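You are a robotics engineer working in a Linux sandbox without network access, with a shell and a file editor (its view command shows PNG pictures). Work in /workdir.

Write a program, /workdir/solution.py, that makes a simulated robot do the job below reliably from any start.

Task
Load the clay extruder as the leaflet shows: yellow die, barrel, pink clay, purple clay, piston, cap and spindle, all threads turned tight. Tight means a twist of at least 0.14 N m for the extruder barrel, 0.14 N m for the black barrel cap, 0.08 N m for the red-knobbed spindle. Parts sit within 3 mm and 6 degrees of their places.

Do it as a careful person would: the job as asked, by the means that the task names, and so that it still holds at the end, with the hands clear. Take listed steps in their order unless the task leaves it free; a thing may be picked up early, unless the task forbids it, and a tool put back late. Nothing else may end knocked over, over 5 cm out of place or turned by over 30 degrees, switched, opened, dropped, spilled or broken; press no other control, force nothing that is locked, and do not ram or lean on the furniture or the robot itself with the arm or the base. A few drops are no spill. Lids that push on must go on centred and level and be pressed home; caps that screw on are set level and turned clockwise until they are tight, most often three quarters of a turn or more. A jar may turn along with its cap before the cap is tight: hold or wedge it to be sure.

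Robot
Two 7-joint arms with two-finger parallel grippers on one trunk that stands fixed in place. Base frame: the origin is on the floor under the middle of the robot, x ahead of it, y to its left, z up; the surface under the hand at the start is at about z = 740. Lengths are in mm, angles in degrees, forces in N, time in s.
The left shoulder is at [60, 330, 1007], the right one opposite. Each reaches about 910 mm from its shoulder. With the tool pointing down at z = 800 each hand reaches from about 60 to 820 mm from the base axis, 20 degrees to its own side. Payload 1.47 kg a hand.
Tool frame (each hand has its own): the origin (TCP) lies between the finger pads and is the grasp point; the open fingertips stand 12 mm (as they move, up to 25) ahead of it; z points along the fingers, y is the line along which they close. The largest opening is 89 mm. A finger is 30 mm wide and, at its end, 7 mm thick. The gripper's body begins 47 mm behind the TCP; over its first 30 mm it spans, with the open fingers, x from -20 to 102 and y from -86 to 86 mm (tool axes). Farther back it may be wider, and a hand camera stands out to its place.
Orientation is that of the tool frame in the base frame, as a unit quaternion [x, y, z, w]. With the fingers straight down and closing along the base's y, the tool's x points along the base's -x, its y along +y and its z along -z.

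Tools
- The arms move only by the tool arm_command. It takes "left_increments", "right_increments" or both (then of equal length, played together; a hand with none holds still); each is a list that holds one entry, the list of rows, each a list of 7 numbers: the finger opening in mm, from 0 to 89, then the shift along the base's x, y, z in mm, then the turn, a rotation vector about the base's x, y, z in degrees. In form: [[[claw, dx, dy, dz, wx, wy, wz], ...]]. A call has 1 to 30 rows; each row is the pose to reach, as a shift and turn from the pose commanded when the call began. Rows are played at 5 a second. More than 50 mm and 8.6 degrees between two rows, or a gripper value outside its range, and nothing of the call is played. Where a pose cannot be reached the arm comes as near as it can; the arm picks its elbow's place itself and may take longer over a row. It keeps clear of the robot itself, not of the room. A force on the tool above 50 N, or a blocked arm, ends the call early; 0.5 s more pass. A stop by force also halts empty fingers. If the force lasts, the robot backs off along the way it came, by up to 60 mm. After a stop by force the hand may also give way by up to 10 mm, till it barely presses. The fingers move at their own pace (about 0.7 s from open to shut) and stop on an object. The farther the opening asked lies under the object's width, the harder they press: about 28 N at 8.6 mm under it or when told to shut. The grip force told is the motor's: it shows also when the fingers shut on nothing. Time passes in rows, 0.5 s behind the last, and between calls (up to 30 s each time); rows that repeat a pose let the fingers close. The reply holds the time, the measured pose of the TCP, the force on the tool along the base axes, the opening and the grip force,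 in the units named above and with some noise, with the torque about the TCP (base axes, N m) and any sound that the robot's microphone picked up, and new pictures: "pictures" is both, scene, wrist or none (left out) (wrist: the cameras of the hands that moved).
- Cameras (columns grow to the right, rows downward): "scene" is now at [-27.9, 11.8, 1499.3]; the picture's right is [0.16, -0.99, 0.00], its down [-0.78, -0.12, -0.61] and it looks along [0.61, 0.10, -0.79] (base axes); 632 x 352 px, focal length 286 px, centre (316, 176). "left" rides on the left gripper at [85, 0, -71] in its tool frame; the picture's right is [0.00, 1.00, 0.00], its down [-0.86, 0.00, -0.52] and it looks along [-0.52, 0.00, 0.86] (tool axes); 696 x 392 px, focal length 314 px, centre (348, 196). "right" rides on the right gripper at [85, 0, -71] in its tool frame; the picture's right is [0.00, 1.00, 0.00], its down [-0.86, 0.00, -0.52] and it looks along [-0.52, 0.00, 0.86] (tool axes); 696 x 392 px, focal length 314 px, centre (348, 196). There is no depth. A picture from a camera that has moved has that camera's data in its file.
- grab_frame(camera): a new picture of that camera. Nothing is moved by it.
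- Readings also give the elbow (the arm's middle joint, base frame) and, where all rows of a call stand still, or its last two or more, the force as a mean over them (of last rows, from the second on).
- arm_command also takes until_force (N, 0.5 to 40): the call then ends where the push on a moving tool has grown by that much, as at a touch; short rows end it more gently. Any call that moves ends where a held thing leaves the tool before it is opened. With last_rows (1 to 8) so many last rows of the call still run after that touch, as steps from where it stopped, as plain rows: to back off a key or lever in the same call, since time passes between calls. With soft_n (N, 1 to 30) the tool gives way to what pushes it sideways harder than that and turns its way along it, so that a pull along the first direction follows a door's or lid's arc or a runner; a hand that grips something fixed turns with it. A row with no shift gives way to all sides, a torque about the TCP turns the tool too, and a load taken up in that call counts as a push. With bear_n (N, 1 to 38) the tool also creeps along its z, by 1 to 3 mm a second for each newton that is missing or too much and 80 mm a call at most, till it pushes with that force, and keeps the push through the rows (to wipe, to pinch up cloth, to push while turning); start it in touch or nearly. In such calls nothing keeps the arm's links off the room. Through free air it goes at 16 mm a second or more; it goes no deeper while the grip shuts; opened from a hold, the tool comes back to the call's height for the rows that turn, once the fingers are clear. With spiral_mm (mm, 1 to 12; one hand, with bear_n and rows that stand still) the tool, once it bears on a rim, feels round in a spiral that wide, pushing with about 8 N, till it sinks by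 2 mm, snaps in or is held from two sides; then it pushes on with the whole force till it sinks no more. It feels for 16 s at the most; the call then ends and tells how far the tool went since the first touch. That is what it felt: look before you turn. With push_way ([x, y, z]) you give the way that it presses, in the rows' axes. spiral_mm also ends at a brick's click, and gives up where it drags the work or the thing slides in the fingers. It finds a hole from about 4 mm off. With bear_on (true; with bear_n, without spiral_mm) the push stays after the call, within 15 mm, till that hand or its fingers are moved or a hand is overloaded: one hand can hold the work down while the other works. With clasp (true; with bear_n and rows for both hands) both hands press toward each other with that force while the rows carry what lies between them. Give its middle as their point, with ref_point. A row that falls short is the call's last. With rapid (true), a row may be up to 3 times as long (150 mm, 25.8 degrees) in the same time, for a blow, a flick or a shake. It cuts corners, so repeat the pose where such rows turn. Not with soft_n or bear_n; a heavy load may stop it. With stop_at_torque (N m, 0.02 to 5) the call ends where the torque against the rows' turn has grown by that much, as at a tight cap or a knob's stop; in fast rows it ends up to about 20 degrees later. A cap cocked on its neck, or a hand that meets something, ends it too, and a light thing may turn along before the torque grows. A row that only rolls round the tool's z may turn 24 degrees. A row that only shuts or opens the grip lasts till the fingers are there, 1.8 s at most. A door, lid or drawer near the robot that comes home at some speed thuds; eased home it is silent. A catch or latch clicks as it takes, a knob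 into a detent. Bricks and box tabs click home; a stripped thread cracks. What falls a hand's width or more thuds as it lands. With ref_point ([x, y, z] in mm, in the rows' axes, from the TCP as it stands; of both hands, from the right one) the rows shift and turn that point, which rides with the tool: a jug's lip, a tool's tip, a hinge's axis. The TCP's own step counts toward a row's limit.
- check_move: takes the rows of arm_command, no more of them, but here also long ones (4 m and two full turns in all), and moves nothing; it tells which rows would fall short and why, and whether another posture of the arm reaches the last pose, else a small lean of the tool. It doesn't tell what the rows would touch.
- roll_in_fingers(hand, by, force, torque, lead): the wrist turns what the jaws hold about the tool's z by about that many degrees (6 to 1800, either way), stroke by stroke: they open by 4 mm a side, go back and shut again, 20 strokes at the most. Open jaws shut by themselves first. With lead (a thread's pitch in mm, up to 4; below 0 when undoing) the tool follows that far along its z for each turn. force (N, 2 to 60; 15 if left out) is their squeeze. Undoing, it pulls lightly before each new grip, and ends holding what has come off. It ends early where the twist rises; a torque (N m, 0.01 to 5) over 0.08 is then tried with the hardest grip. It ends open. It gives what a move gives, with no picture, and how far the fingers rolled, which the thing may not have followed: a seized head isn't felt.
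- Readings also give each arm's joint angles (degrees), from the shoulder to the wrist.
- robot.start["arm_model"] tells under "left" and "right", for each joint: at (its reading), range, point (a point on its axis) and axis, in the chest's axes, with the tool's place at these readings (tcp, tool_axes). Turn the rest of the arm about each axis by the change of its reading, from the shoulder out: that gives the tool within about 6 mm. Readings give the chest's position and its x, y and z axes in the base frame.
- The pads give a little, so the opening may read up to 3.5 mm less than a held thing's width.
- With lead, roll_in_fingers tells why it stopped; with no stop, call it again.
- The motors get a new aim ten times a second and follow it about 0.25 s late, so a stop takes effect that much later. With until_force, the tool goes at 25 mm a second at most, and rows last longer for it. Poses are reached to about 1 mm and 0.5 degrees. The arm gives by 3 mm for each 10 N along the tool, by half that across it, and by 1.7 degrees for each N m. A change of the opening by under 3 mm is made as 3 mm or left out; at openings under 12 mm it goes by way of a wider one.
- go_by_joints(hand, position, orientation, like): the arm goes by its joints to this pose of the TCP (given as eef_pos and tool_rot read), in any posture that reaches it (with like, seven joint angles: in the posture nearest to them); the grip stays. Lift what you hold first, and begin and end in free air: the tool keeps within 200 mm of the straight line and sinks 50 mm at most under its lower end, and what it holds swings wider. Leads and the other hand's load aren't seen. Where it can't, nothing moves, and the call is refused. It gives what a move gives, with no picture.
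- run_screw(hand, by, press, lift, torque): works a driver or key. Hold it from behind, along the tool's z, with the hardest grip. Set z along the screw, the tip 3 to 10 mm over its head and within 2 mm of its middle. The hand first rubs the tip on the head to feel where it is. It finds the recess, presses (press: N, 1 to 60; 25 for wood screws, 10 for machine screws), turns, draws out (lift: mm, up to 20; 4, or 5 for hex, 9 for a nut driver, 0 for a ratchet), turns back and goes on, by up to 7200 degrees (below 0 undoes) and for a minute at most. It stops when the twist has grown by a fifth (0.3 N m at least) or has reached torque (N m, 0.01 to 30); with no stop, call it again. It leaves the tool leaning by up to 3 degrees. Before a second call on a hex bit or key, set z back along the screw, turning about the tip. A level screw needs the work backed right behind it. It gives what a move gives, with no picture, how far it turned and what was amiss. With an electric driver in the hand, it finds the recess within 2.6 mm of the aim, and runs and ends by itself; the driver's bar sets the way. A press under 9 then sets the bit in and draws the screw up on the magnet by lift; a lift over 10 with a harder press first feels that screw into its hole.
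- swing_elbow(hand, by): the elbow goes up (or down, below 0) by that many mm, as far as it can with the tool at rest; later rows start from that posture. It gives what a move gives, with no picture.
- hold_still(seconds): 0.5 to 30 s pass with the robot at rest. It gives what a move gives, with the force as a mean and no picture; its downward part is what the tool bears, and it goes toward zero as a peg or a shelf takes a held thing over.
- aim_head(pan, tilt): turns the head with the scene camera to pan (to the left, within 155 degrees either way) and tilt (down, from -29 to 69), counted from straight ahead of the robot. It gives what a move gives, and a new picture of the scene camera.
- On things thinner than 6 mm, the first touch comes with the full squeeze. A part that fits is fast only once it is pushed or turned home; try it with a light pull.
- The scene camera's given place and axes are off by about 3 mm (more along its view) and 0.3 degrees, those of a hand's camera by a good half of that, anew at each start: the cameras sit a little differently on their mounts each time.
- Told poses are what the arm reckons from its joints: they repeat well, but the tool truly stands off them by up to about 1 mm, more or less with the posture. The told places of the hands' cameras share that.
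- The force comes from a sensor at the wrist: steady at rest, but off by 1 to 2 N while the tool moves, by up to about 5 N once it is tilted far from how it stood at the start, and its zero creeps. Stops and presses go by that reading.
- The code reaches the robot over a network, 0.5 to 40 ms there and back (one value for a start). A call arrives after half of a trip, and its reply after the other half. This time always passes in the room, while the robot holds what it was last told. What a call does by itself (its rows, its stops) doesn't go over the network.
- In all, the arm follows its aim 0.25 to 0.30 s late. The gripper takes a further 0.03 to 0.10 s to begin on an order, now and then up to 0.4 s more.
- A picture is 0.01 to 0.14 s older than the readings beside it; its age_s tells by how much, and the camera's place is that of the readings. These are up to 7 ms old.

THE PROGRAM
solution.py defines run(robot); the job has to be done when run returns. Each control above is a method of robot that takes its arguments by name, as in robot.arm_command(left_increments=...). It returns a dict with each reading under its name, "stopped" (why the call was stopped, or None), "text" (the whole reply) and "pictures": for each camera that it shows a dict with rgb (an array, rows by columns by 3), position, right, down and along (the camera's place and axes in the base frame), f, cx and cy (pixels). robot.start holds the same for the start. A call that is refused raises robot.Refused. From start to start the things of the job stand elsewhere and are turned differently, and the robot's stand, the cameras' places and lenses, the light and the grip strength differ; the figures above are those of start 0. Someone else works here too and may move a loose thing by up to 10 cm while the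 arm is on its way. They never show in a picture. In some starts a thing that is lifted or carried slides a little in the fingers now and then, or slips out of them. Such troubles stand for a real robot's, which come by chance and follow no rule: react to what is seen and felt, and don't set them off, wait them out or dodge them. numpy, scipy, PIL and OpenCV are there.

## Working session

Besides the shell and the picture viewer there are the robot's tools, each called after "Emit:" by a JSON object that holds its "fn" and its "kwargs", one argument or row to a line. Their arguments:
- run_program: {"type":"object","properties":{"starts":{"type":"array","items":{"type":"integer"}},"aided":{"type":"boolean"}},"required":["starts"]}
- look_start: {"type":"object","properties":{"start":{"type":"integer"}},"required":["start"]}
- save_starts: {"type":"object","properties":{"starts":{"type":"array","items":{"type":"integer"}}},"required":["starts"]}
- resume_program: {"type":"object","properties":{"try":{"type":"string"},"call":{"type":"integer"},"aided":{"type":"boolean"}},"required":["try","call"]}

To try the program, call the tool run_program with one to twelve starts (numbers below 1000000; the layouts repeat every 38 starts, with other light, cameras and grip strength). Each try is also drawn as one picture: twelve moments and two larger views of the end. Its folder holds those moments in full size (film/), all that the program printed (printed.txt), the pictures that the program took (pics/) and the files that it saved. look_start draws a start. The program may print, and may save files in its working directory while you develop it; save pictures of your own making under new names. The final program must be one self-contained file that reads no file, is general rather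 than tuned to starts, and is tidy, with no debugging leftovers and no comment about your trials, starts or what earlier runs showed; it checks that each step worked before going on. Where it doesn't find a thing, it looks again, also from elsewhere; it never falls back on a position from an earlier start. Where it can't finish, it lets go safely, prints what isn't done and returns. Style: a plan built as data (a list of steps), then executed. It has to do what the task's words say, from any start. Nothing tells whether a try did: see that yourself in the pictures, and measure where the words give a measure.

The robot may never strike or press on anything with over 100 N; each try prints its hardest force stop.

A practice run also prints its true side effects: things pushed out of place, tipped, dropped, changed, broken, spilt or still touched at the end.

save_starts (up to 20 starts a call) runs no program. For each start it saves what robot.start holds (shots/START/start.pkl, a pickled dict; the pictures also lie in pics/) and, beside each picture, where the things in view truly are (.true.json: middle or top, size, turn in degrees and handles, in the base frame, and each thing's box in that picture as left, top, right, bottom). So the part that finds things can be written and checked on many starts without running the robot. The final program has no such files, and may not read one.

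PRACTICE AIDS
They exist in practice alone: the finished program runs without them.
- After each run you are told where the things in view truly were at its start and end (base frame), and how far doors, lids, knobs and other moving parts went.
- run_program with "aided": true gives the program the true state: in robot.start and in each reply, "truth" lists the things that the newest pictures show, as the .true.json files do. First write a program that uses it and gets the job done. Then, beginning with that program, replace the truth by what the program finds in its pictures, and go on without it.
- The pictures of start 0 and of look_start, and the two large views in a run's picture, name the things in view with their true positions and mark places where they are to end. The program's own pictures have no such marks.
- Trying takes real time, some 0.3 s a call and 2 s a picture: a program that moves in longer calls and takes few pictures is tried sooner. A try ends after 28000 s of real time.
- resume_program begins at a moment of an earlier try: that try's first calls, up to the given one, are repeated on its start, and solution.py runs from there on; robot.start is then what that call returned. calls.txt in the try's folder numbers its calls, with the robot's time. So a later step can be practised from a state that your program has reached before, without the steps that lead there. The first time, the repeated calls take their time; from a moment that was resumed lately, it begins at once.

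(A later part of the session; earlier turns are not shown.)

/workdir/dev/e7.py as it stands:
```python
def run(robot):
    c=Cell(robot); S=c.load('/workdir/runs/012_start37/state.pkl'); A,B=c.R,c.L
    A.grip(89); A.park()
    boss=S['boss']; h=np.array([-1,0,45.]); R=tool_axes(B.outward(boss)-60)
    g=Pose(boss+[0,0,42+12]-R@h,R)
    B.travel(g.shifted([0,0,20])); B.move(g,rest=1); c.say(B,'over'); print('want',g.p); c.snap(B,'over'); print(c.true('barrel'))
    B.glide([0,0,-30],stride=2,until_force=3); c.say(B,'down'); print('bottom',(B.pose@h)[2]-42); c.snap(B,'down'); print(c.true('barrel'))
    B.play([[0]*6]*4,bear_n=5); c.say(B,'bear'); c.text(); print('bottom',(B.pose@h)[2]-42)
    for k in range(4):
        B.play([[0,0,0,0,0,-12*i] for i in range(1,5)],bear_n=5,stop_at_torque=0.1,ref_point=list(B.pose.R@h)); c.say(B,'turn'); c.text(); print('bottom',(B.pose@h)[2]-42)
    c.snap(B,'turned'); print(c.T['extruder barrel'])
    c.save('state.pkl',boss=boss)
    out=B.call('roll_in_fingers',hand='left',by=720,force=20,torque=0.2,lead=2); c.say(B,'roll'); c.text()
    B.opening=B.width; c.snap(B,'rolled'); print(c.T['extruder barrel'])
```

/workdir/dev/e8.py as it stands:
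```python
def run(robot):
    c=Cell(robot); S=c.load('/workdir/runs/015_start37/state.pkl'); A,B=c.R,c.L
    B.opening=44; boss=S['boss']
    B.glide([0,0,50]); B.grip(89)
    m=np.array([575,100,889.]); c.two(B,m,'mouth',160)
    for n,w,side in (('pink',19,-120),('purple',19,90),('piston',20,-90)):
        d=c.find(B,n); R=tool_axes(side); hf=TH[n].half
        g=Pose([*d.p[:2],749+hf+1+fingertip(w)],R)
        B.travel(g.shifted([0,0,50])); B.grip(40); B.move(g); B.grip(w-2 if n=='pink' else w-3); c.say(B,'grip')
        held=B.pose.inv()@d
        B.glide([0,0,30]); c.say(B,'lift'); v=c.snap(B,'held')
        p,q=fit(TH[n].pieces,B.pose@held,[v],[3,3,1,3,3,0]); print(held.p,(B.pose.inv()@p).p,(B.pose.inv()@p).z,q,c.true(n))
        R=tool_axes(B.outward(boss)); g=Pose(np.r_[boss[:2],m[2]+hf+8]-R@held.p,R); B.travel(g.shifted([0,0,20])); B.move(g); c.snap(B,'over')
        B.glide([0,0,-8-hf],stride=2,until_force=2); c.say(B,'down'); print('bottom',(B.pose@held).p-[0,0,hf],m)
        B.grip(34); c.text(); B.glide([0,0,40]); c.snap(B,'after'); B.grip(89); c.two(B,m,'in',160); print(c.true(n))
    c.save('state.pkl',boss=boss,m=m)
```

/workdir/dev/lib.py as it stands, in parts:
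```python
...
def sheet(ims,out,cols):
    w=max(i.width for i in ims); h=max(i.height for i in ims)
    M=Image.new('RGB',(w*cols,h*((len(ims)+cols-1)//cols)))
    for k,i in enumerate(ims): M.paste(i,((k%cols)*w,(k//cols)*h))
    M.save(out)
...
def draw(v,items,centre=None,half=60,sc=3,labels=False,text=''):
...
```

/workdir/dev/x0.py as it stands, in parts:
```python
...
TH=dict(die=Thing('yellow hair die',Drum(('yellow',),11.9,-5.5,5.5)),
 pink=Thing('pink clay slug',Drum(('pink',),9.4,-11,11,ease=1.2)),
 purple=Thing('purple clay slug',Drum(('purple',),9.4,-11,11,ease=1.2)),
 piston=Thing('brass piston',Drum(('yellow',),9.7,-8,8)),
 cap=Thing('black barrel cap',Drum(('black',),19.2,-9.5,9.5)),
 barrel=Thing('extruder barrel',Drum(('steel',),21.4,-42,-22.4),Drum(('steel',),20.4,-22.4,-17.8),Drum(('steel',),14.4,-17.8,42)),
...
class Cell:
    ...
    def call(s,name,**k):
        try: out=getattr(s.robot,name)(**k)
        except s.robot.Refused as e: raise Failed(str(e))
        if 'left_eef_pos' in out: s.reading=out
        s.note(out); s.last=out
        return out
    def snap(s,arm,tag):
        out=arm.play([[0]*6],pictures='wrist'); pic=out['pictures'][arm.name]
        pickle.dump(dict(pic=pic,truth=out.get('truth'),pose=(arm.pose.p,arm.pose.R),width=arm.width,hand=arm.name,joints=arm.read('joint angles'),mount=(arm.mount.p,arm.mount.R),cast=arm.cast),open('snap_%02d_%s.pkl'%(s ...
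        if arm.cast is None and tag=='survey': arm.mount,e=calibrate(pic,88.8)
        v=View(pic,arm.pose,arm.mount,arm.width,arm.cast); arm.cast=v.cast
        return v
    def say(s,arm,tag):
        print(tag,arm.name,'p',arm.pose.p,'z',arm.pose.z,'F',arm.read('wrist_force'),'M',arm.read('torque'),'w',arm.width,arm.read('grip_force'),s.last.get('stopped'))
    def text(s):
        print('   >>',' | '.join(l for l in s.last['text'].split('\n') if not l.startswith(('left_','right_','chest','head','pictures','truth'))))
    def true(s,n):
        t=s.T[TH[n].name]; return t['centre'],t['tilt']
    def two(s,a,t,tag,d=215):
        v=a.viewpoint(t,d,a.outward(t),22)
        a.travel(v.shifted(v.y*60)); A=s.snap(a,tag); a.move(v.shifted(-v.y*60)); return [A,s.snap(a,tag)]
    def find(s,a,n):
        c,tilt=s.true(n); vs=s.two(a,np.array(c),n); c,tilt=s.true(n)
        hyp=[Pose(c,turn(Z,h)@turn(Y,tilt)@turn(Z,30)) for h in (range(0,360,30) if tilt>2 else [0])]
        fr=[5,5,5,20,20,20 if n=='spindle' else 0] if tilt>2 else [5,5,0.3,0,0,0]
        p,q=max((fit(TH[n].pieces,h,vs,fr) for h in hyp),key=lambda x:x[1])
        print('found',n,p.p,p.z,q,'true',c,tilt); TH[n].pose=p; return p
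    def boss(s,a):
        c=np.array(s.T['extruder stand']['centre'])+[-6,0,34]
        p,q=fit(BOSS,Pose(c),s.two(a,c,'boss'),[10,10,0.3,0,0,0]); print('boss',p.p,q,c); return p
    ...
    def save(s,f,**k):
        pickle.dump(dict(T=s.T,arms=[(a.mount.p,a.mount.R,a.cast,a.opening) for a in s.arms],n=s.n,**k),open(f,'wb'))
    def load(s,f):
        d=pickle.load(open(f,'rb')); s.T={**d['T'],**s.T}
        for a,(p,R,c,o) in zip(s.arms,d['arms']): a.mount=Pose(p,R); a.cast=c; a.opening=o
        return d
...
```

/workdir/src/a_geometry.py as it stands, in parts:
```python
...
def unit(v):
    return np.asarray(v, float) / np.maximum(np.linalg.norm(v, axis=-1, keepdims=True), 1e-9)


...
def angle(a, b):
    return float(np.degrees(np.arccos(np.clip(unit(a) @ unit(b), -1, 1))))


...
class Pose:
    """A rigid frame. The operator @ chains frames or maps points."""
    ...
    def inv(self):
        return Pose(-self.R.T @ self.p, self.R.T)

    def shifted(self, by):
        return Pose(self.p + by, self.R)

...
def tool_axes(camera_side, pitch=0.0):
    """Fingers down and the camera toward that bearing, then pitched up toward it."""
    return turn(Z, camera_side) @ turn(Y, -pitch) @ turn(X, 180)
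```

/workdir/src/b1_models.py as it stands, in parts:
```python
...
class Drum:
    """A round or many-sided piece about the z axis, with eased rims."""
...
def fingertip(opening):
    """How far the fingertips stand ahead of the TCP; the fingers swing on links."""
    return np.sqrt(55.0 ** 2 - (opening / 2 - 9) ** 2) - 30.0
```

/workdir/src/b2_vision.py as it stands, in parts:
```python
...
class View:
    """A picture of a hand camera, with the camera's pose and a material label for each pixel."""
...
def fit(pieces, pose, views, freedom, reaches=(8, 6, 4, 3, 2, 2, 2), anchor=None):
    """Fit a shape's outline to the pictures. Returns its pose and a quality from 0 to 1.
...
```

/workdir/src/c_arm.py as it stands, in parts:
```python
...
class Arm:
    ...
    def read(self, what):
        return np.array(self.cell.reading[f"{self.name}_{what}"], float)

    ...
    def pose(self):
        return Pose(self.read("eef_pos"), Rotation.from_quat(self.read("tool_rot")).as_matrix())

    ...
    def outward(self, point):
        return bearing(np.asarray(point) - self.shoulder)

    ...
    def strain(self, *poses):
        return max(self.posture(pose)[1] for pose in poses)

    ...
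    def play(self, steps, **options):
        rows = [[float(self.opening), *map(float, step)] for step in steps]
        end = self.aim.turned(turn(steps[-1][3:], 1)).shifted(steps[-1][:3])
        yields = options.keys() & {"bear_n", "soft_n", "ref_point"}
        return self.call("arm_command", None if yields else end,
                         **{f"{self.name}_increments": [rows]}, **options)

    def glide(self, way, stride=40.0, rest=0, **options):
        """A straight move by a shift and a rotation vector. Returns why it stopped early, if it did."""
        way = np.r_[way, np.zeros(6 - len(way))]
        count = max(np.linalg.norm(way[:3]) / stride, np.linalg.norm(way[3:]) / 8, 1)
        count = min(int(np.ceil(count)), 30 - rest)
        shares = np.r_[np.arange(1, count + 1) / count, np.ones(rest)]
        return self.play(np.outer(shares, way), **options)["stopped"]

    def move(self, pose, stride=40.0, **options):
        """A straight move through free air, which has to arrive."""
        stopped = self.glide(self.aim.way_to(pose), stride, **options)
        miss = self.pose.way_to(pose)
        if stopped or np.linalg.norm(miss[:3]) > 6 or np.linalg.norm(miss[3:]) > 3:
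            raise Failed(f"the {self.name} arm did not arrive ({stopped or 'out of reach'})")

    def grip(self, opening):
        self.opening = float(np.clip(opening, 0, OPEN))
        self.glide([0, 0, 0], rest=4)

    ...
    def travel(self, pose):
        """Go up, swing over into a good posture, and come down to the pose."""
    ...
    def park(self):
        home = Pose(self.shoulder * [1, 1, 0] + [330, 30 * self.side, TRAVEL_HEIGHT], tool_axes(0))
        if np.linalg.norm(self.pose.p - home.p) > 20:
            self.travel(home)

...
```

View /workdir/v/a.png

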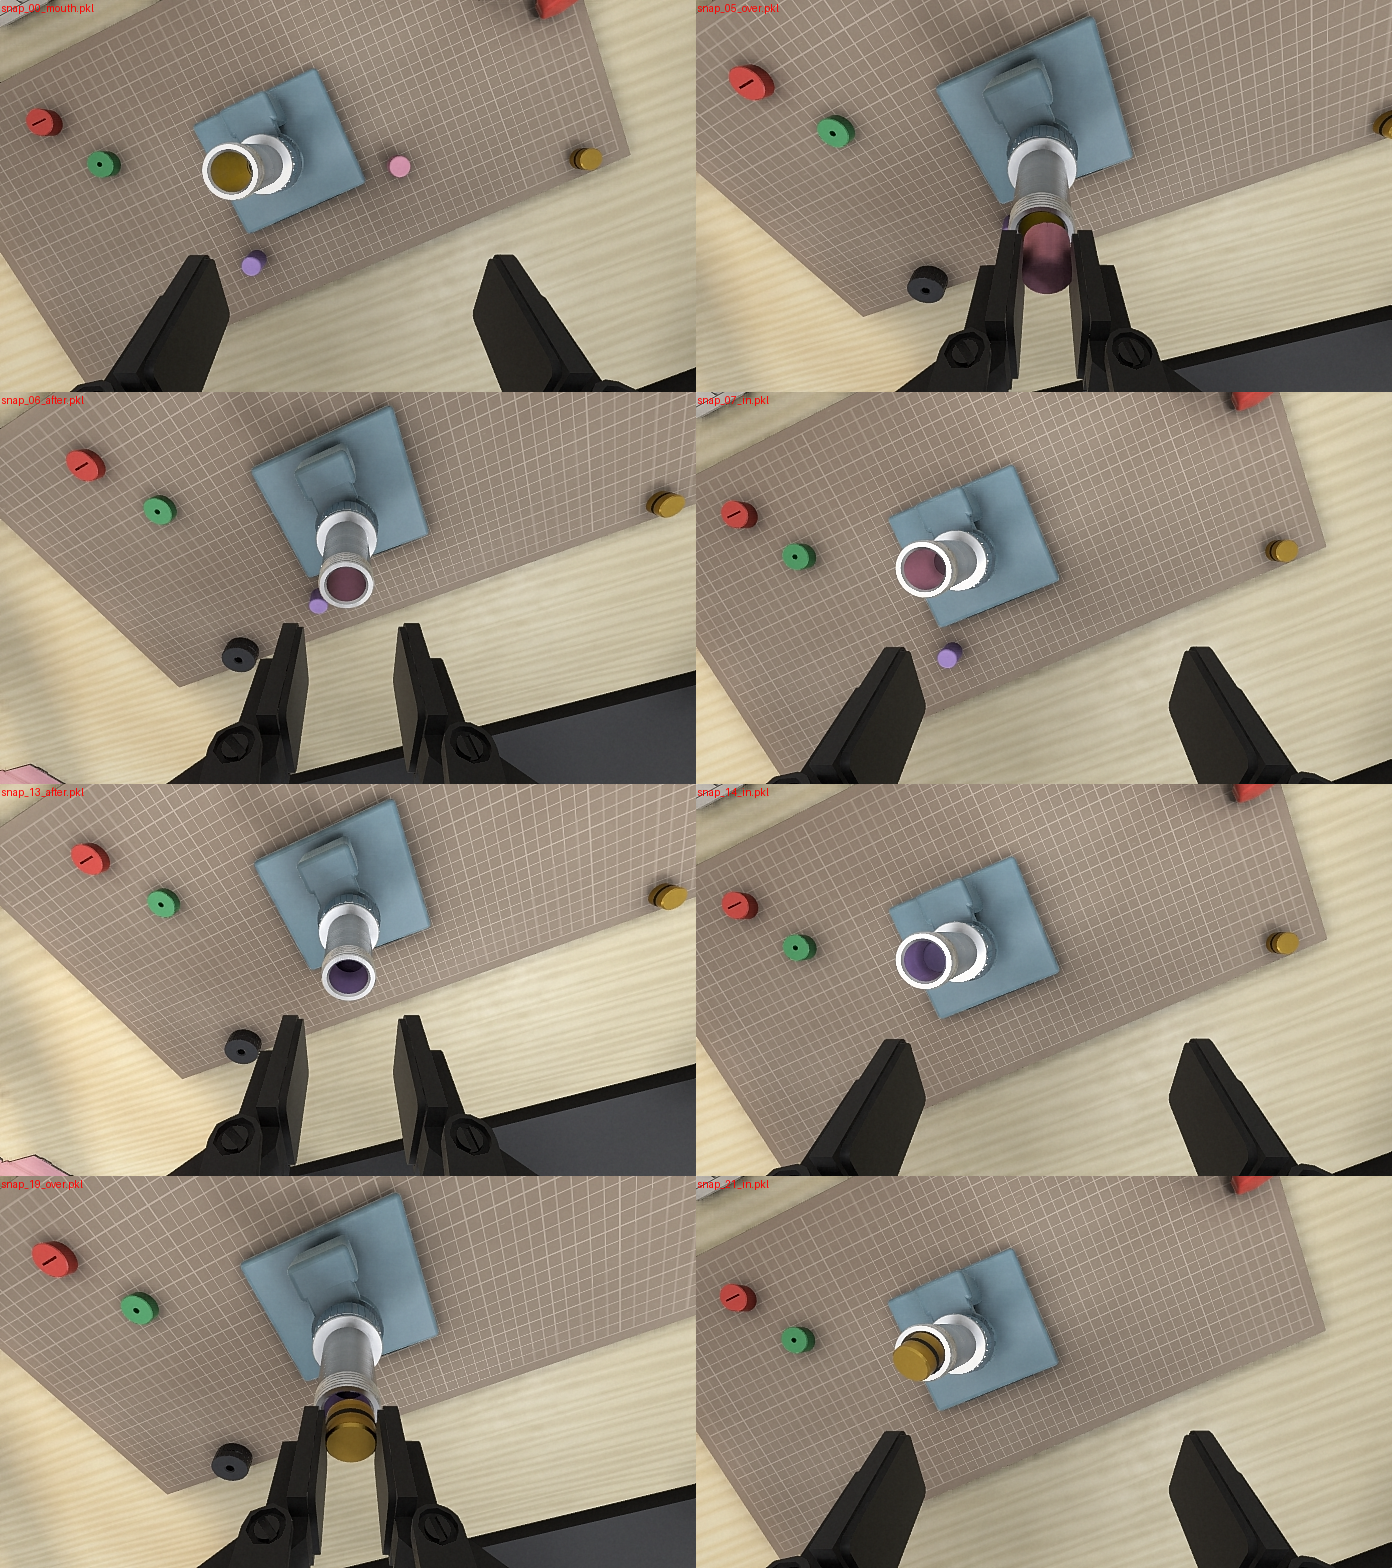

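```bash
cd /workdir
awk '$2>418 && $2<426' runs/017_start37/calls.txt; cat > dev/e9.py <<'E'
MOUTH=[Drum(('steel','glare'),14.2,-0.3,0,ease=0.1)]
def run(robot):
    c=Cell(robot); S=c.load('/workdir/runs/017_start37/state.pkl'); A,B=c.R,c.L
    B.opening=17; held=np.array([-.2,0,26.2])
    m=np.array([573,102.5,889.]); R=tool_axes(B.outward(m))
    B.move(Pose(m+[0,0,16]-R@held,R),rest=1); B.glide([0,0,-16],stride=2,until_force=2); c.say(B,'down'); print('bottom',(B.pose@held)-[0,0,8])
    B.grip(34); c.text(); B.glide([0,0,40]); c.snap(B,'after'); B.grip(89); vs=c.two(B,m,'in',170); print(c.true('piston'))
    p,q=fit(TH['barrel'].pieces,Pose(m-[0,0,42]),vs,[5,5,.5,0,0,0]); print('barrel',p.p,q); m=p.p+[0,0,42]
    n='cap'; d=c.find(B,n); R=tool_axes(0); w=38.4
    g=Pose([*d.p[:2],749+3+fingertip(w)],R)
    B.travel(g.shifted([0,0,50])); B.grip(58); B.move(g); B.grip(0); c.say(B,'grip'); held=B.pose.inv()@d
    B.glide([0,0,30]); v=c.snap(B,'held'); p,q=fit(TH[n].pieces,B.pose@held,[v],[3,3,1,3,3,0]); print(held.p,(B.pose.inv()@p).p,(B.pose.inv()@p).z,q,c.true(n))
    h=(B.pose.inv()@p).p; R=tool_axes(B.outward(m)+90); g=Pose(m+[0,0,9.5+8]-R@h,R); B.travel(g.shifted([0,0,20])); B.move(g,rest=1); c.snap(B,'over')
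    B.glide([0,0,-24],stride=2,until_force=3); c.say(B,'down'); print('bottom',(B.pose@h)[2]-9.5); c.snap(B,'down'); print(c.true('cap'))
    B.play([[0,0,0,0,0,-15*i] for i in range(1,13)],bear_n=5,stop_at_torque=0.1,ref_point=list(B.pose.R@h)); c.say(B,'turn'); c.text(); print('bottom',(B.pose@h)[2]-9.5)
    B.call('roll_in_fingers',hand='left',by=1500,force=20,torque=0.2,lead=2); c.say(B,'roll'); c.text()
    B.opening=B.width; B.glide([0,0,40]); c.snap(B,'rolled'); print(c.T['black barrel cap'],c.T['extruder stand']); B.grip(89); c.two(B,m+[0,0,8],'capped',170); B.park()
    b=c.find(A,'spindle')
    x=-b.z; y=unit(np.cross(-Z,x)); R=np.c_[x,y,np.cross(x,y)]
    print(b.R, b@[0,0,-34])
    c.save('state.pkl',m=m,b=(b.p,b.R))
E
./mk dev/x0.py dev/e9.py
```

```text
248 418.2 s go_by_joints
249 419.0 s arm_command
250 420.0 s arm_command
251 420.8 s arm_command
252 421.6 s arm_command
253 423.4 s arm_command
254 425.1 s arm_command
255 425.9 s arm_command
602 solution.py
```

Emit:
{"fn": "resume_program", "kwargs": {
  "try": "017_start37",
  "call": 252,
  "aided": true
}}

```text
start 37: the program ran to its end; ended at 579 s after 69 calls; force stops 0; side effects: none; picture: runs/018_start37/film.png
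truly, at the start (base frame, mm): yellow hair die middle [575.0, 216.0, 754.0], turned 58.0 degrees; pink clay slug middle [527.0, 6.0, 760.0], turned 91.0 degrees; purple clay slug middle [498.0, 168.0, 760.0], turned -104.0 degrees; brass piston middle [462.0, -154.0, 757.0], turned -100.0 degrees; extruder barrel middle [715.0, -67.0, 768.0], turned 112.0 degrees; black barrel cap middle [467.0, 286.0, 758.0], turned 116.0 degrees; red-knobbed spindle middle [627.0, -169.0, 760.0], turned -37.0 degrees; extruder stand middle [581.0, 100.0, 783.0], turned -90.0 degrees; brown work board middle [595.0, 100.0, 759.0], turned -90.0 degrees
truly, at the end (base frame, mm): brass piston middle [572.0, 103.0, 893.0], turned -32.0 degrees; extruder barrel middle [573.0, 103.0, 847.0], turned 173.0 degrees; black barrel cap middle [575.0, 100.0, 901.0], turned 90.0 degrees; red-knobbed spindle middle [627.0, -169.0, 760.0], turned -37.0 degrees; extruder stand middle [579.0, 102.0, 783.0], turned -92.0 degrees; brown work board middle [595.0, 100.0, 759.0], turned -90.0 degrees; extruder leaflet middle [886.0, 74.0, 873.0], turned -89.0 degrees; green rope die middle [640.0, 255.0, 754.0], turned -90.0 degrees; red ribbon die middle [695.0, 285.0, 754.0], turned -90.0 degrees
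down left p [573.2 102.  921.2] z [-0. -0. -1.] F [-0.2  0.4  0.3] M [-0.03  0.01  0.  ] w 19.5 18.8 stopped in row 7 (left hand): the force on the tool changed by as much as was asked; the commanded pose now lies on the row's line, as far along as the tool got
bottom [572.96 102.04 887.  ]
   >> time: 429.0 | left joints allow a turn about the tool's z of: [180.0, -180.0]
([572.0, 103.0, 893.0], 12)
barrel [572.36 102.68 847.59] 0.5637289580056665
found cap [466.4  285.65 758.29] [0. 0. 1.] 0.8713992481181091 true [467.0, 286.0, 758.0] 0
grip left p [466.  285.3 776.5] z [-0.  0. -1.] F [0.2 0.3 0. ] M [-0.07 -0.02  0.  ] w 37.8 27.9 None
[ 0.47 -0.27 18.21] [ 0.74 -0.03 17.87] [ 0.01  0.   -1.  ] 0.9708585387213423 ([468.0, 286.0, 788.0], 0)
down left p [572.1 102.  919.5] z [ 0.  0. -1.] F [0.1 0.3 0.4] M [-0.07  0.   -0.01] w 37.4 27.7 stopped in row 5 (left hand): the force on the tool changed by as much as was asked; the commanded pose now lies on the row's line, as far along as the tool got
bottom 892.1274256254069
([572.0, 103.0, 901.0], 0)
turn left p [574.9 103.3 919.3] z [ 0. -0. -1.] F [2.8 0.4 4.8] M [-0.1  -0.05  0.02] w 37.4 27.3 None
   >> time: 485.8 | left joints allow a turn about the tool's z of: [120.0, -270.0]
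bottom 891.9291069155871
roll left p [575.2 101.  923.8] z [ 0.01 -0.01 -1.  ] F [0.3 0.5 0.2] M [-0.07  0.02 -0.01] w 55.8 0.0 None
   >> time: 550.0 | fingers rolled: 1000.0 | strokes: 7
{'name': 'black barrel cap', 'centre': [575.0, 100.0, 901.0], 'size': [38.0, 38.0, 19.0], 'yaw': 90.0, 'tilt': 6, 'foot_top_z': [889.0, 913.0]} {'name': 'extruder stand', 'centre': [579.0, 102.0, 783.0], 'size': [124.0, 112.0, 68.0], 'yaw': -92.0, 'tilt': 0, 'foot_top_z': [749.0, 817.0]}
found spindle [ 627.17 -168.12  760.93] [-0.97  0.03  0.24] 0.6621440991952703 true [627.0, -169.0, 760.0] 77
[[-0.23  0.08 -0.97]
 [-0.43 -0.9   0.03]
 [-0.87  0.42  0.24]] [ 660.15 -169.12  752.71]
```

```bash
cd /workdir
cat > dev/t.py <<'E'
exec(open('dev/lib.py').read())
ims=[]
for f,c,h in [('runs/017_start37/snap_16_piston.pkl',[462,-154,757],25),('runs/017_start37/snap_18_held.pkl',[461,-154,787],50),('runs/017_start37/snap_19_over.pkl',[574,100,900],50),('runs/018_start37/snap_00_after.pkl',[573,102,889],50),('runs/018_start37/snap_01_in.pkl',[573,102,889],50),('runs/018_start37/snap_02_in.pkl',[573,102,889],50)]:
    s=pickle.load(open(f,'rb')); v=View(s['pic'],Pose(*s['pose']),Pose(*s['mount']),s['width'],s['cast']); ims.append(draw(v,[],centre=c,half=h,sc=200/h))
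for f,box in [('runs/004_start3/snap_05_leaflet.pkl',(380,100,500,250)),('runs/004_start3/snap_06_leaflet.pkl',(510,100,630,250))]:
    s=pickle.load(open(f,'rb')); ims.append(Image.fromarray(s['pic']['rgb'].astype('uint8')).crop(box).rotate(180).resize((320,400),Image.BICUBIC))
sheet(ims,'v/a.png',4)
E
python dev/t.py
```

```text
(no output)
```

View /workdir/v/a.png

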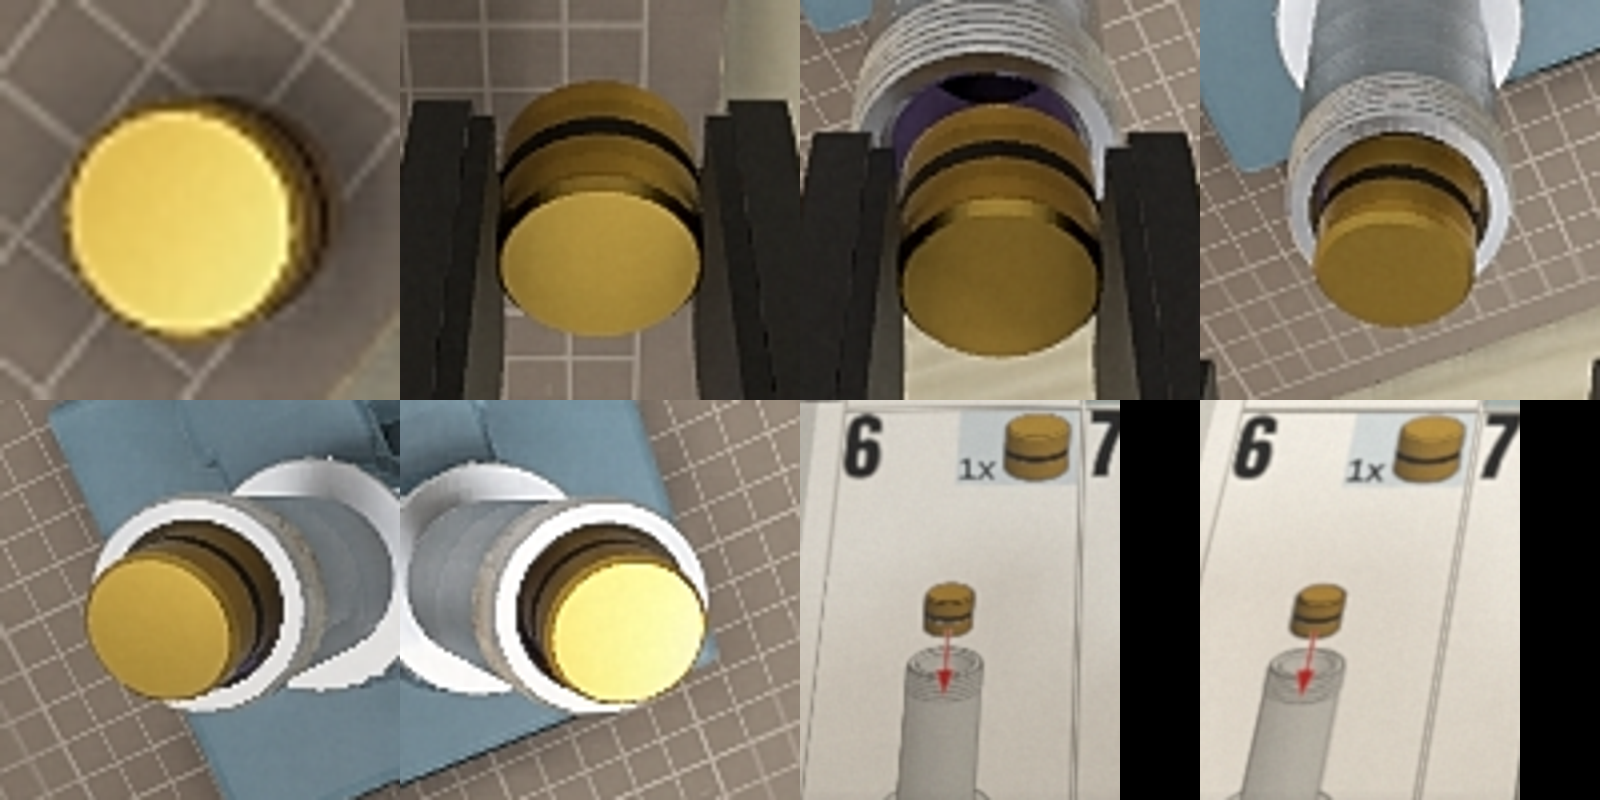

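```bash
cd /workdir; cat > dev/e10.py <<'E'
def run(robot):
    c=Cell(robot); S=c.load('/workdir/runs/017_start37/state.pkl'); A,B=c.R,c.L
    B.opening=17; held=np.array([-.2,0,26.2])
    m=np.array([572.5,102.6,889.]); R=tool_axes(B.outward(m))
    def rep(t): print('  ',t,((B.pose@held)-[0,0,8]-m),'F',B.read('wrist_force'),'tilt %.1f'%angle(B.pose.z,-Z),(c.last['stopped'] or '')[:70])
    for mode in ('soft','spiral','wiggle'):
      for off in ([0,0],[1,0],[0,-1.5],[-1.5,1.5]):
        print(mode,off)
        B.move(Pose(m+[*off,11]-R@held,R),rest=1); rep('over'); B.glide([0,0,-10],stride=2,until_force=2); rep('touch')
        if mode=='soft': B.play([[0]*6]*10,bear_n=5,soft_n=1)
        if mode=='spiral': B.play([[0]*6]*4,bear_n=5,spiral_mm=3)
        if mode=='wiggle': B.play([[r*np.cos(k*1.05),r*np.sin(k*1.05),0,0,0,0] for k,r in enumerate(np.r_[np.linspace(.5,2,16),0,0])],bear_n=3,soft_n=2)
        rep('after'); B.glide([0,0,12],stride=4)
      v=c.snap(B,'over'); print(c.true('barrel'),c.true('piston'),B.pose@held)
E
./mk dev/x0.py dev/e10.py
```

```text
595 solution.py
```

Emit:
{"fn": "resume_program", "kwargs": {
  "try": "017_start37",
  "call": 252,
  "aided": true
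}}

```text
start 37: the program ran to its end; ended at 523 s after 51 calls; force stops 0; side effects: piston is still touched; picture: runs/019_start37/film.png
truly, at the start (base frame, mm): yellow hair die middle [575.0, 216.0, 754.0], turned 58.0 degrees; pink clay slug middle [527.0, 6.0, 760.0], turned 91.0 degrees; purple clay slug middle [498.0, 168.0, 760.0], turned -104.0 degrees; brass piston middle [462.0, -154.0, 757.0], turned -100.0 degrees; extruder barrel middle [715.0, -67.0, 768.0], turned 112.0 degrees; black barrel cap middle [467.0, 286.0, 758.0], turned 116.0 degrees; red-knobbed spindle middle [627.0, -169.0, 760.0], turned -37.0 degrees; extruder stand middle [581.0, 100.0, 783.0], turned -90.0 degrees; brown work board middle [595.0, 100.0, 759.0], turned -90.0 degrees
truly, at the end (base frame, mm): purple clay slug middle [565.0, 103.0, 858.0], turned 133.0 degrees; brass piston middle [572.0, 103.0, 908.0], turned -33.0 degrees; extruder barrel middle [566.0, 103.0, 847.0], turned 167.0 degrees; black barrel cap middle [467.0, 286.0, 758.0], turned 116.0 degrees; red-knobbed spindle middle [627.0, -169.0, 760.0], turned -37.0 degrees; extruder stand middle [572.0, 102.0, 783.0], turned -98.0 degrees; brown work board middle [595.0, 100.0, 759.0], turned -90.0 degrees; green rope die middle [640.0, 255.0, 754.0], turned -90.0 degrees; red ribbon die middle [695.0, 285.0, 754.0], turned -90.0 degrees; extruder leaflet middle [886.0, 74.0, 873.0], turned -89.0 degrees
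5 103.14 903.4 ]
spiral [0, 0]
   over [-0.75  0.54  0.5 ] F [ 0.   0.4 -0.3] tilt 0.2 
   touch [-0.65  0.64 -2.7 ] F [-0.2  0.4  0.3] tilt 0.2 stopped in row 4 (left hand): the force on the tool changed by as much
   after [-0.9   0.67 -3.4 ] F [-0.1  0.4  0.6] tilt 0.5 stopped in row 4 (left hand): it sank and bears again, or is held from
spiral [1, 0]
   over [0.78 0.14 3.1 ] F [-0.1  0.4 -0.3] tilt 0.2 
   touch [1.23 0.03 0.1 ] F [0.  0.5 0.3] tilt 0.1 stopped in row 4 (left hand): the force on the tool changed by as much
   after [-1.55  0.66 -2.8 ] F [-0.6  0.6  1.1] tilt 0.4 stopped in row 4 (left hand): it sank and bears again, or is held from
spiral [0, -1.5]
   over [ 0.23 -1.19  3.  ] F [-0.1  0.4 -0.2] tilt 0.3 
   touch [ 0.58 -1.28  0.3 ] F [-0.2  0.9  0.3] tilt 0.2 stopped in row 4 (left hand): the force on the tool changed by as much
   after [-2.42  0.88 -3.8 ] F [0.7 0.3 0.5] tilt 0.6 stopped in row 4 (left hand): it sank and bears again, or is held from
spiral [-1.5, 1.5]
   over [-1.39  1.43  3.3 ] F [ 0.6  0.3 -0.3] tilt 0.1 
   touch [-1.39  0.93  1.  ] F [-0.2 -0.1  0. ] tilt 0.1 stopped in row 3 (left hand): the force on the tool changed by as much
   after [-5.16  0.6  -4.7 ] F [ 0.1 -0.1  0.7] tilt 0.3 stopped in row 4 (left hand): it sank and bears again, or is held from
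([566.0, 103.0, 847.0], 0) ([569.0, 102.0, 902.0], 13) [567.65 103.26 904.1 ]
wiggle [0, 0]
   over [-0.19 -0.17  3.1 ] F [-0.4  0.5  1.1] tilt 0.1 
   touch [-0.29 -0.27  3.  ] F [0.1 0.2 0.3] tilt 0.1 stopped in row 2 (left hand): the force on the tool changed by as much
   after [-1.03  0.09  2.7 ] F [-1.6  0.7  3. ] tilt 0.1 
wiggle [1, 0]
   over [ 1.72 -0.14  2.5 ] F [-0.4  0.2  2.4] tilt 0.2 
   touch [ 1.66 -0.18  2.1 ] F [0.3 0.2 0.3] tilt 0.2 stopped in row 3 (left hand): the force on the tool changed by as much
   after [1.42 1.08 1.9 ] F [-1.1  1.3  3.4] tilt 0.0 
wiggle [0, -1.5]
   over [ 0.02 -2.54  2.1 ] F [ 0.5  0.3 -0.2] tilt 0.2 
   touch [ 0.21 -2.59  1.6 ] F [0.2 0.4 0.3] tilt 0.3 stopped in row 3 (left hand): the force on the tool changed by as much
   after [-0.23 -1.83  1.8 ] F [-1.   1.6  3.2] tilt 0.1 
wiggle [-1.5, 1.5]
   over [-0.48  0.76  1.7 ] F [ 0.2  0.5 -0.4] tilt 0.2 
   touch [-0.48  0.66  1.6 ] F [ 0.4  0.4 -0.1] tilt 0.2 stopped in row 2 (left hand): the force on the tool changed by as much
   after [-0.82  1.72  1.6 ] F [-0.7  1.2  3. ] tilt 0.2 
([566.0, 103.0, 847.0], 0) ([572.0, 103.0, 908.0], 1) [571.68 103.32 909.2 ]
```

```bash
cd /workdir; head -18 runs/019_start37/printed.txt
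```

```text
soft [0, 0]
   over [-0.17 -0.59  2.4 ] F [ 0.   0.4 -0.3] tilt 0.3 
   touch [-0.11 -0.33 -2.3 ] F [-0.4  0.5  0.1] tilt 0.3 stopped in row 5 (left hand): the force on the tool changed by as much
   after [-0.17 -0.41 -2.4 ] F [-0.3  1.1  5.6] tilt 0.5 
soft [1, 0]
   over [ 1.59 -0.23  3.6 ] F [ 0.1  0.3 -0.4] tilt 0.3 
   touch [ 1.09 -0.43 -1.3 ] F [-0.5  0.6  0.1] tilt 0.3 stopped in row 4 (left hand): the force on the tool changed by as much
   after [ 0.18 -0.   -2.6 ] F [0.1 1.1 4.1] tilt 0.4 
soft [0, -1.5]
   over [ 0.16 -1.39  3.3 ] F [ 0.1  0.4 -0.4] tilt 0.3 
   touch [ 0.16 -1.09 -1.6 ] F [-0.3  0.7  0. ] tilt 0.3 stopped in row 5 (left hand): the force on the tool changed by as much
   after [ 0.06 -0.58 -2.5 ] F [-1.4  1.9  5.2] tilt 0.2 
soft [-1.5, 1.5]
   over [-1.45  1.24  3.3 ] F [ 0.   0.4 -0.4] tilt 0.2 
   touch [-0.65  0.24 -2.5 ] F [ 0.7 -0.1  0.4] tilt 0.2 stopped in row 5 (left hand): the force on the tool changed by as much
   after [ 0.01  0.33 -3.1 ] F [-1.2  0.8  5. ] tilt 0.1 
([573.0, 102.0, 847.0], 0) ([573.0, 103.0, 904.0], 4) [571.85 103.14 903.4 ]
spiral [0, 0]
```

```bash
cd /workdir
cat > dev/e10.py <<'E'
def run(robot):
    c=Cell(robot); S=c.load('/workdir/runs/017_start37/state.pkl'); A,B=c.R,c.L
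    B.grip(0); held=np.array([-.2,0,26.2])
    m=np.array([572.5,102.6,889.]); R=tool_axes(B.outward(m))
    def rep(t): print('  ',t,((B.pose@held)-[0,0,8]-m),'F',B.read('wrist_force'),'M',B.read('torque'),'tilt %.1f'%angle(B.pose.z,-Z),(c.last['stopped'] or '')[:20])
    for off in ([0,0],[-1,0],[0,1],[-1,1],[1,1],[-1,-1]):
        B.move(Pose(m+[*off,11]-R@held,R),rest=1); B.glide([0,0,-10],stride=1,until_force=1.5); rep('touch')
        B.glide([0,0,8],stride=4)
    B.move(Pose(m+[0,0,11]-R@held,R),rest=1); B.glide([0,0,-10],stride=1,until_force=1.5); rep('touch')
    for f in (4,8,12,18,25):
        B.play([[0]*6]*6,bear_n=f,soft_n=1); rep(f)
        if (B.pose@held)[2]-8-m[2]<-7: break
    v=c.snap(B,'over'); print(c.true('barrel'),c.true('piston'),B.pose@held)
    B.grip(34); c.text(); B.glide([0,0,40]); c.snap(B,'after'); print(c.true('barrel'),c.true('piston'))
E
./mk dev/x0.py dev/e10.py
```

```text
595 solution.py
```

Emit:
{"fn": "resume_program", "kwargs": {
  "try": "017_start37",
  "call": 252,
  "aided": true
}}

```text
start 37: the program ran to its end; ended at 466 s after 29 calls; force stops 0; side effects: none; picture: runs/020_start37/film.png
truly, at the start (base frame, mm): yellow hair die middle [575.0, 216.0, 754.0], turned 58.0 degrees; pink clay slug middle [527.0, 6.0, 760.0], turned 91.0 degrees; purple clay slug middle [498.0, 168.0, 760.0], turned -104.0 degrees; brass piston middle [462.0, -154.0, 757.0], turned -100.0 degrees; extruder barrel middle [715.0, -67.0, 768.0], turned 112.0 degrees; black barrel cap middle [467.0, 286.0, 758.0], turned 116.0 degrees; red-knobbed spindle middle [627.0, -169.0, 760.0], turned -37.0 degrees; extruder stand middle [581.0, 100.0, 783.0], turned -90.0 degrees; brown work board middle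 [595.0, 100.0, 759.0], turned -90.0 degrees
truly, at the end (base frame, mm): brass piston middle [573.0, 102.0, 889.0], turned -34.0 degrees; extruder barrel middle [573.0, 103.0, 847.0], turned 173.0 degrees; black barrel cap middle [467.0, 286.0, 758.0], turned 116.0 degrees; red-knobbed spindle middle [627.0, -169.0, 760.0], turned -37.0 degrees; extruder stand middle [579.0, 102.0, 783.0], turned -92.0 degrees; brown work board middle [595.0, 100.0, 759.0], turned -90.0 degrees; green rope die middle [640.0, 255.0, 754.0], turned -90.0 degrees; red ribbon die middle [695.0, 285.0, 754.0], turned -90.0 degrees; extruder leaflet middle [886.0, 74.0, 873.0], turned -89.0 degrees
   touch [ 0.16 -0.46 -2.1 ] F [-0.4  0.5 -0.1] M [-0.04 -0.01  0.  ] tilt 0.2 stopped in row 7 (le
   touch [-0.67 -0.11 -2.  ] F [0.2 0.3 0.2] M [-0.05 -0.03  0.  ] tilt 0.5 stopped in row 7 (le
   touch [-0.16  0.61 -2.1 ] F [ 0.1 -0.2  0.2] M [-0.05 -0.01 -0.01] tilt 0.3 stopped in row 8 (le
   touch [-0.8   0.88 -2.1 ] F [ 0.8 -0.6  0. ] M [-0.07  0.   -0.01] tilt 0.2 stopped in row 7 (le
   touch [ 0.74  1.19 -1.3 ] F [-0.4 -0.1  0. ] M [-0.05 -0.04  0.  ] tilt 0.3 stopped in row 7 (le
   touch [-0.54 -0.44 -2.  ] F [0.2 0.5 0.4] M [-0.09 -0.01  0.  ] tilt 0.5 stopped in row 8 (le
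   touch [-0.1  -0.32 -2.3 ] F [0.  0.2 0.3] M [-0.06 -0.02 -0.01] tilt 0.2 stopped in row 8 (le
   4 [-0.14 -0.38 -2.3 ] F [0.4 0.9 2.8] M [-0.06 -0.03 -0.02] tilt 0.2 
   8 [ 0.15 -0.35 -3.  ] F [-0.4  0.5  7.8] M [-0.06  0.04 -0.01] tilt 0.4 
   12 [ 0.1  -0.27 -4.8 ] F [-0.1  0.9 10.2] M [-0.03 -0.02  0.01] tilt 0.5 
   18 [-0.15  0.   -8.3 ] F [-0.5  0.8 15. ] M [-0.03  0.01  0.02] tilt 0.8 
([573.0, 103.0, 847.0], 0) ([573.0, 102.0, 889.0], 1) [572.41 102.59 888.7 ]
   >> time: 463.2 | left joints allow a turn about the tool's z of: [180.0, -180.0]
([573.0, 103.0, 847.0], 0) ([573.0, 102.0, 889.0], 1)
```

View /workdir/runs/020_start37/film.png

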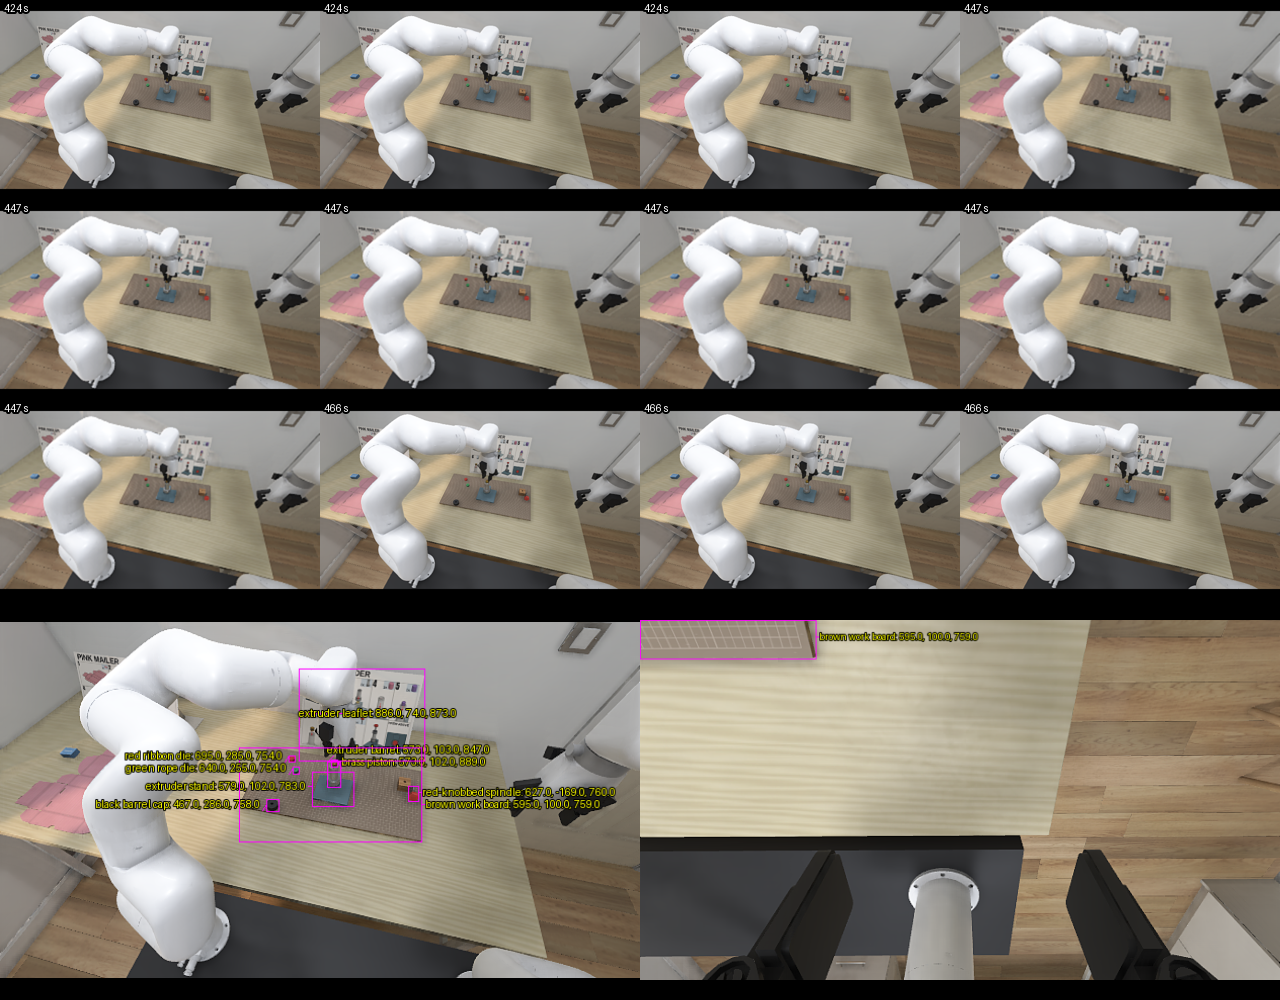

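```bash
cd /workdir; ls runs/020_start37/film runs/008_start35/pics start0/pics; cat start0/pics/000_scene.json | head -c 1200
```

```text
runs/008_start35/pics:
000_left.json
000_left.png
000_right.json
000_right.png
000_scene.json
000_scene.png

runs/020_start37/film:
00_424s.png
01_424s.png
02_424s.png
03_447s.png
04_447s.png
05_447s.png
06_447s.png
07_447s.png
08_447s.png
09_466s.png
10_466s.png
11_466s.png

start0/pics:
000_left.json
000_left.png
000_right.json
000_right.png
000_scene.json
000_scene.png
{"position": [-27.9, 11.8, 1499.3], "right": [0.158, -0.9874, 0.0], "down": [-0.7788, -0.1246, -0.6147], "along": [0.607, 0.0971, -0.7888], "f": 286.5, "cx": 316.0, "cy": 176.0, "age_s": 0.027}
```

```bash
cd /workdir; tail -1 runs/020_start37/calls.txt; cat > dev/e11.py <<'E'
def run(robot):
    c=Cell(robot); S=c.load('/workdir/runs/017_start37/state.pkl'); A,B=c.R,c.L
    B.grip(0); c.say(B,'shut'); tip=fingertip(0); print(tip)
    m=np.array([572.5,102.6,889.]); R=tool_axes(B.outward(m))
    def rep(t): print('  ',t,((B.pose@held)-m),'F',B.read('wrist_force'),'tilt %.1f'%angle(B.pose.z,-Z),(c.last['stopped'] or '')[:20], [l for l in c.last['text'].split('\n') if 'sound' in l or 'click' in l])
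    held=np.array([0,0,tip])
    B.move(Pose(m+[0,0,12]-R@held,R),rest=1); B.glide([0,0,-10],stride=2,until_force=2); rep('touch')
    for f in (10,16,22,30):
        B.play([[0]*6]*6,bear_n=f); rep(f)
    B.glide([0,0,30]); c.snap(B,'flush'); print(c.true('piston'),c.true('barrel'))
    held=np.array([-15,0,tip]); R=tool_axes(B.outward(m),40)
    B.move(Pose(m+[0,0,30]-R@held,R)); B.move(Pose(m+[0,0,6]-R@held,R),rest=1); B.glide([0,0,-12],stride=2,until_force=2); rep('touch'); c.snap(B,'corner')
    for f in (10,16,22,30):
        B.play([[0]*6]*6,bear_n=f,push_way=[0,0,-1]); rep(f)
    c.snap(B,'corner'); B.glide([0,0,40]); c.snap(B,'deep'); print(c.true('piston'),c.true('barrel'))
E
./mk dev/x0.py dev/e11.py
```

```text
281 465.6 s arm_command
596 solution.py
```

Emit:
{"fn": "resume_program", "kwargs": {
  "try": "020_start37",
  "call": 281,
  "aided": true
}}

```text
start 37: the program ran to its end; ended at 494 s after 20 calls; force stops 0; side effects: none; picture: runs/021_start37/film.png
truly, at the start (base frame, mm): yellow hair die middle [575.0, 216.0, 754.0], turned 58.0 degrees; pink clay slug middle [527.0, 6.0, 760.0], turned 91.0 degrees; purple clay slug middle [498.0, 168.0, 760.0], turned -104.0 degrees; brass piston middle [462.0, -154.0, 757.0], turned -100.0 degrees; extruder barrel middle [715.0, -67.0, 768.0], turned 112.0 degrees; black barrel cap middle [467.0, 286.0, 758.0], turned 116.0 degrees; red-knobbed spindle middle [627.0, -169.0, 760.0], turned -37.0 degrees; extruder stand middle [581.0, 100.0, 783.0], turned -90.0 degrees; brown work board middle [595.0, 100.0, 759.0], turned -90.0 degrees
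truly, at the end (base frame, mm): extruder barrel middle [573.0, 102.0, 847.0], turned 173.0 degrees; black barrel cap middle [467.0, 286.0, 758.0], turned 116.0 degrees; red-knobbed spindle middle [627.0, -169.0, 760.0], turned -37.0 degrees; extruder stand middle [579.0, 102.0, 783.0], turned -92.0 degrees; brown work board middle [595.0, 100.0, 759.0], turned -90.0 degrees; green rope die middle [640.0, 255.0, 754.0], turned -90.0 degrees; red ribbon die middle [695.0, 285.0, 754.0], turned -90.0 degrees; extruder leaflet middle [886.0, 74.0, 873.0], turned -89.0 degrees
shut left p [568.4 104.5 942.8] z [-0.01  0.   -1.  ] F [-0.1  0.5 -0.1] M [-0.08 -0.01  0.  ] w 0.0 22.9 None
24.258639865002145
   touch [-0.36 -0.16  8.74] F [-0.1  0.7  0.5] tilt 0.2 stopped in row 4 (le []
   10 [ 0.03 -0.28  8.44] F [-2.5  2.4 10.2] tilt 0.4  []
   16 [ 0.18 -0.39  6.74] F [-4.7  3.3 15.3] tilt 0.5  []
   22 [ 0.67 -0.73  0.74] F [-6.8  3.6 21. ] tilt 0.5  []
   30 [ 0.97 -0.83  0.74] F [-10.7   5.4  29.8] tilt 0.5  []
([574.0, 102.0, 881.0], 0) ([573.0, 102.0, 847.0], 0)
   touch [-0.16 -0.19  0.86] F [0.3 0.3 0.5] tilt 39.8 stopped in row 5 (le []
   10 [ 0.77 -0.9   0.5 ] F [-3.6  2.   9.2] tilt 40.4  []
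   16 [ 1.09 -0.81 -0.36] F [-4.2  2.9 15.3] tilt 40.9  []
   22 [ 1.41 -0.94 -4.54] F [-7.5  4.2 22.1] tilt 41.1  []
   30 [ 2.08 -1.19 -5.01] F [-10.2   5.8  30.2] tilt 41.5  []
([574.0, 102.0, 881.0], 0) ([573.0, 102.0, 847.0], 0)
```

```bash
cd /workdir; tail -1 runs/021_start37/calls.txt; cat > dev/e12.py <<'E'
def run(robot):
    c=Cell(robot); S=c.load('/workdir/runs/017_start37/state.pkl'); A,B=c.R,c.L
    B.opening=0; B.glide([0,0,30]); B.grip(89)
    m=np.array([572.5,102.4,889.]); c.two(B,m,'in',170)
    n='cap'; d=c.find(B,n); R=tool_axes(0); w=38.4
    g=Pose([*d.p[:2],749+3+fingertip(w)],R)
    B.travel(g.shifted([0,0,50])); B.grip(58); B.move(g); B.grip(0); held=B.pose.inv()@d
    B.glide([0,0,30]); v=c.snap(B,'held'); p,q=fit(TH[n].pieces,B.pose@held,[v],[3,3,1,3,3,0])
    h=(B.pose.inv()@p).p; R=tool_axes(B.outward(m)+90); g=Pose(m+[0,0,9.5+8]-R@h,R); B.travel(g.shifted([0,0,20])); B.move(g,rest=1); c.snap(B,'over')
    B.glide([0,0,-24],stride=2,until_force=3); c.say(B,'down'); print('bottom',(B.pose@h)[2]-9.5); c.snap(B,'down'); print(c.true('cap'))
    B.play([[0,0,0,0,0,-15*i] for i in range(1,13)],bear_n=5,stop_at_torque=0.1,ref_point=list(B.pose.R@h)); c.say(B,'turn'); print('bottom',(B.pose@h)[2]-9.5)
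    B.call('roll_in_fingers',hand='left',by=1500,force=20,torque=0.2,lead=2); c.say(B,'roll'); c.text()
    B.opening=B.width; B.glide([0,0,40]); c.snap(B,'rolled'); print(c.T['black barrel cap'],c.T['extruder stand']); B.grip(89); c.two(B,m+[0,0,8],'capped',170); B.park()
    b=c.find(A,'spindle')
    x=-b.z; y=unit(np.cross(-Z,x)); R=np.c_[x,y,np.cross(x,y)]
    g=Pose(b@[0,0,-8],R); g=g.shifted(-g.z*(fingertip(7)-3)); print(A.strain(g),g.z,(g@[15,0,25])[2],(g@[-15,0,25])[2])
    c.save('state.pkl',m=m,b=(b.p,b.R))
E
./mk dev/x0.py dev/e12.py
```

```text
301 494.4 s arm_command
598 solution.py
```

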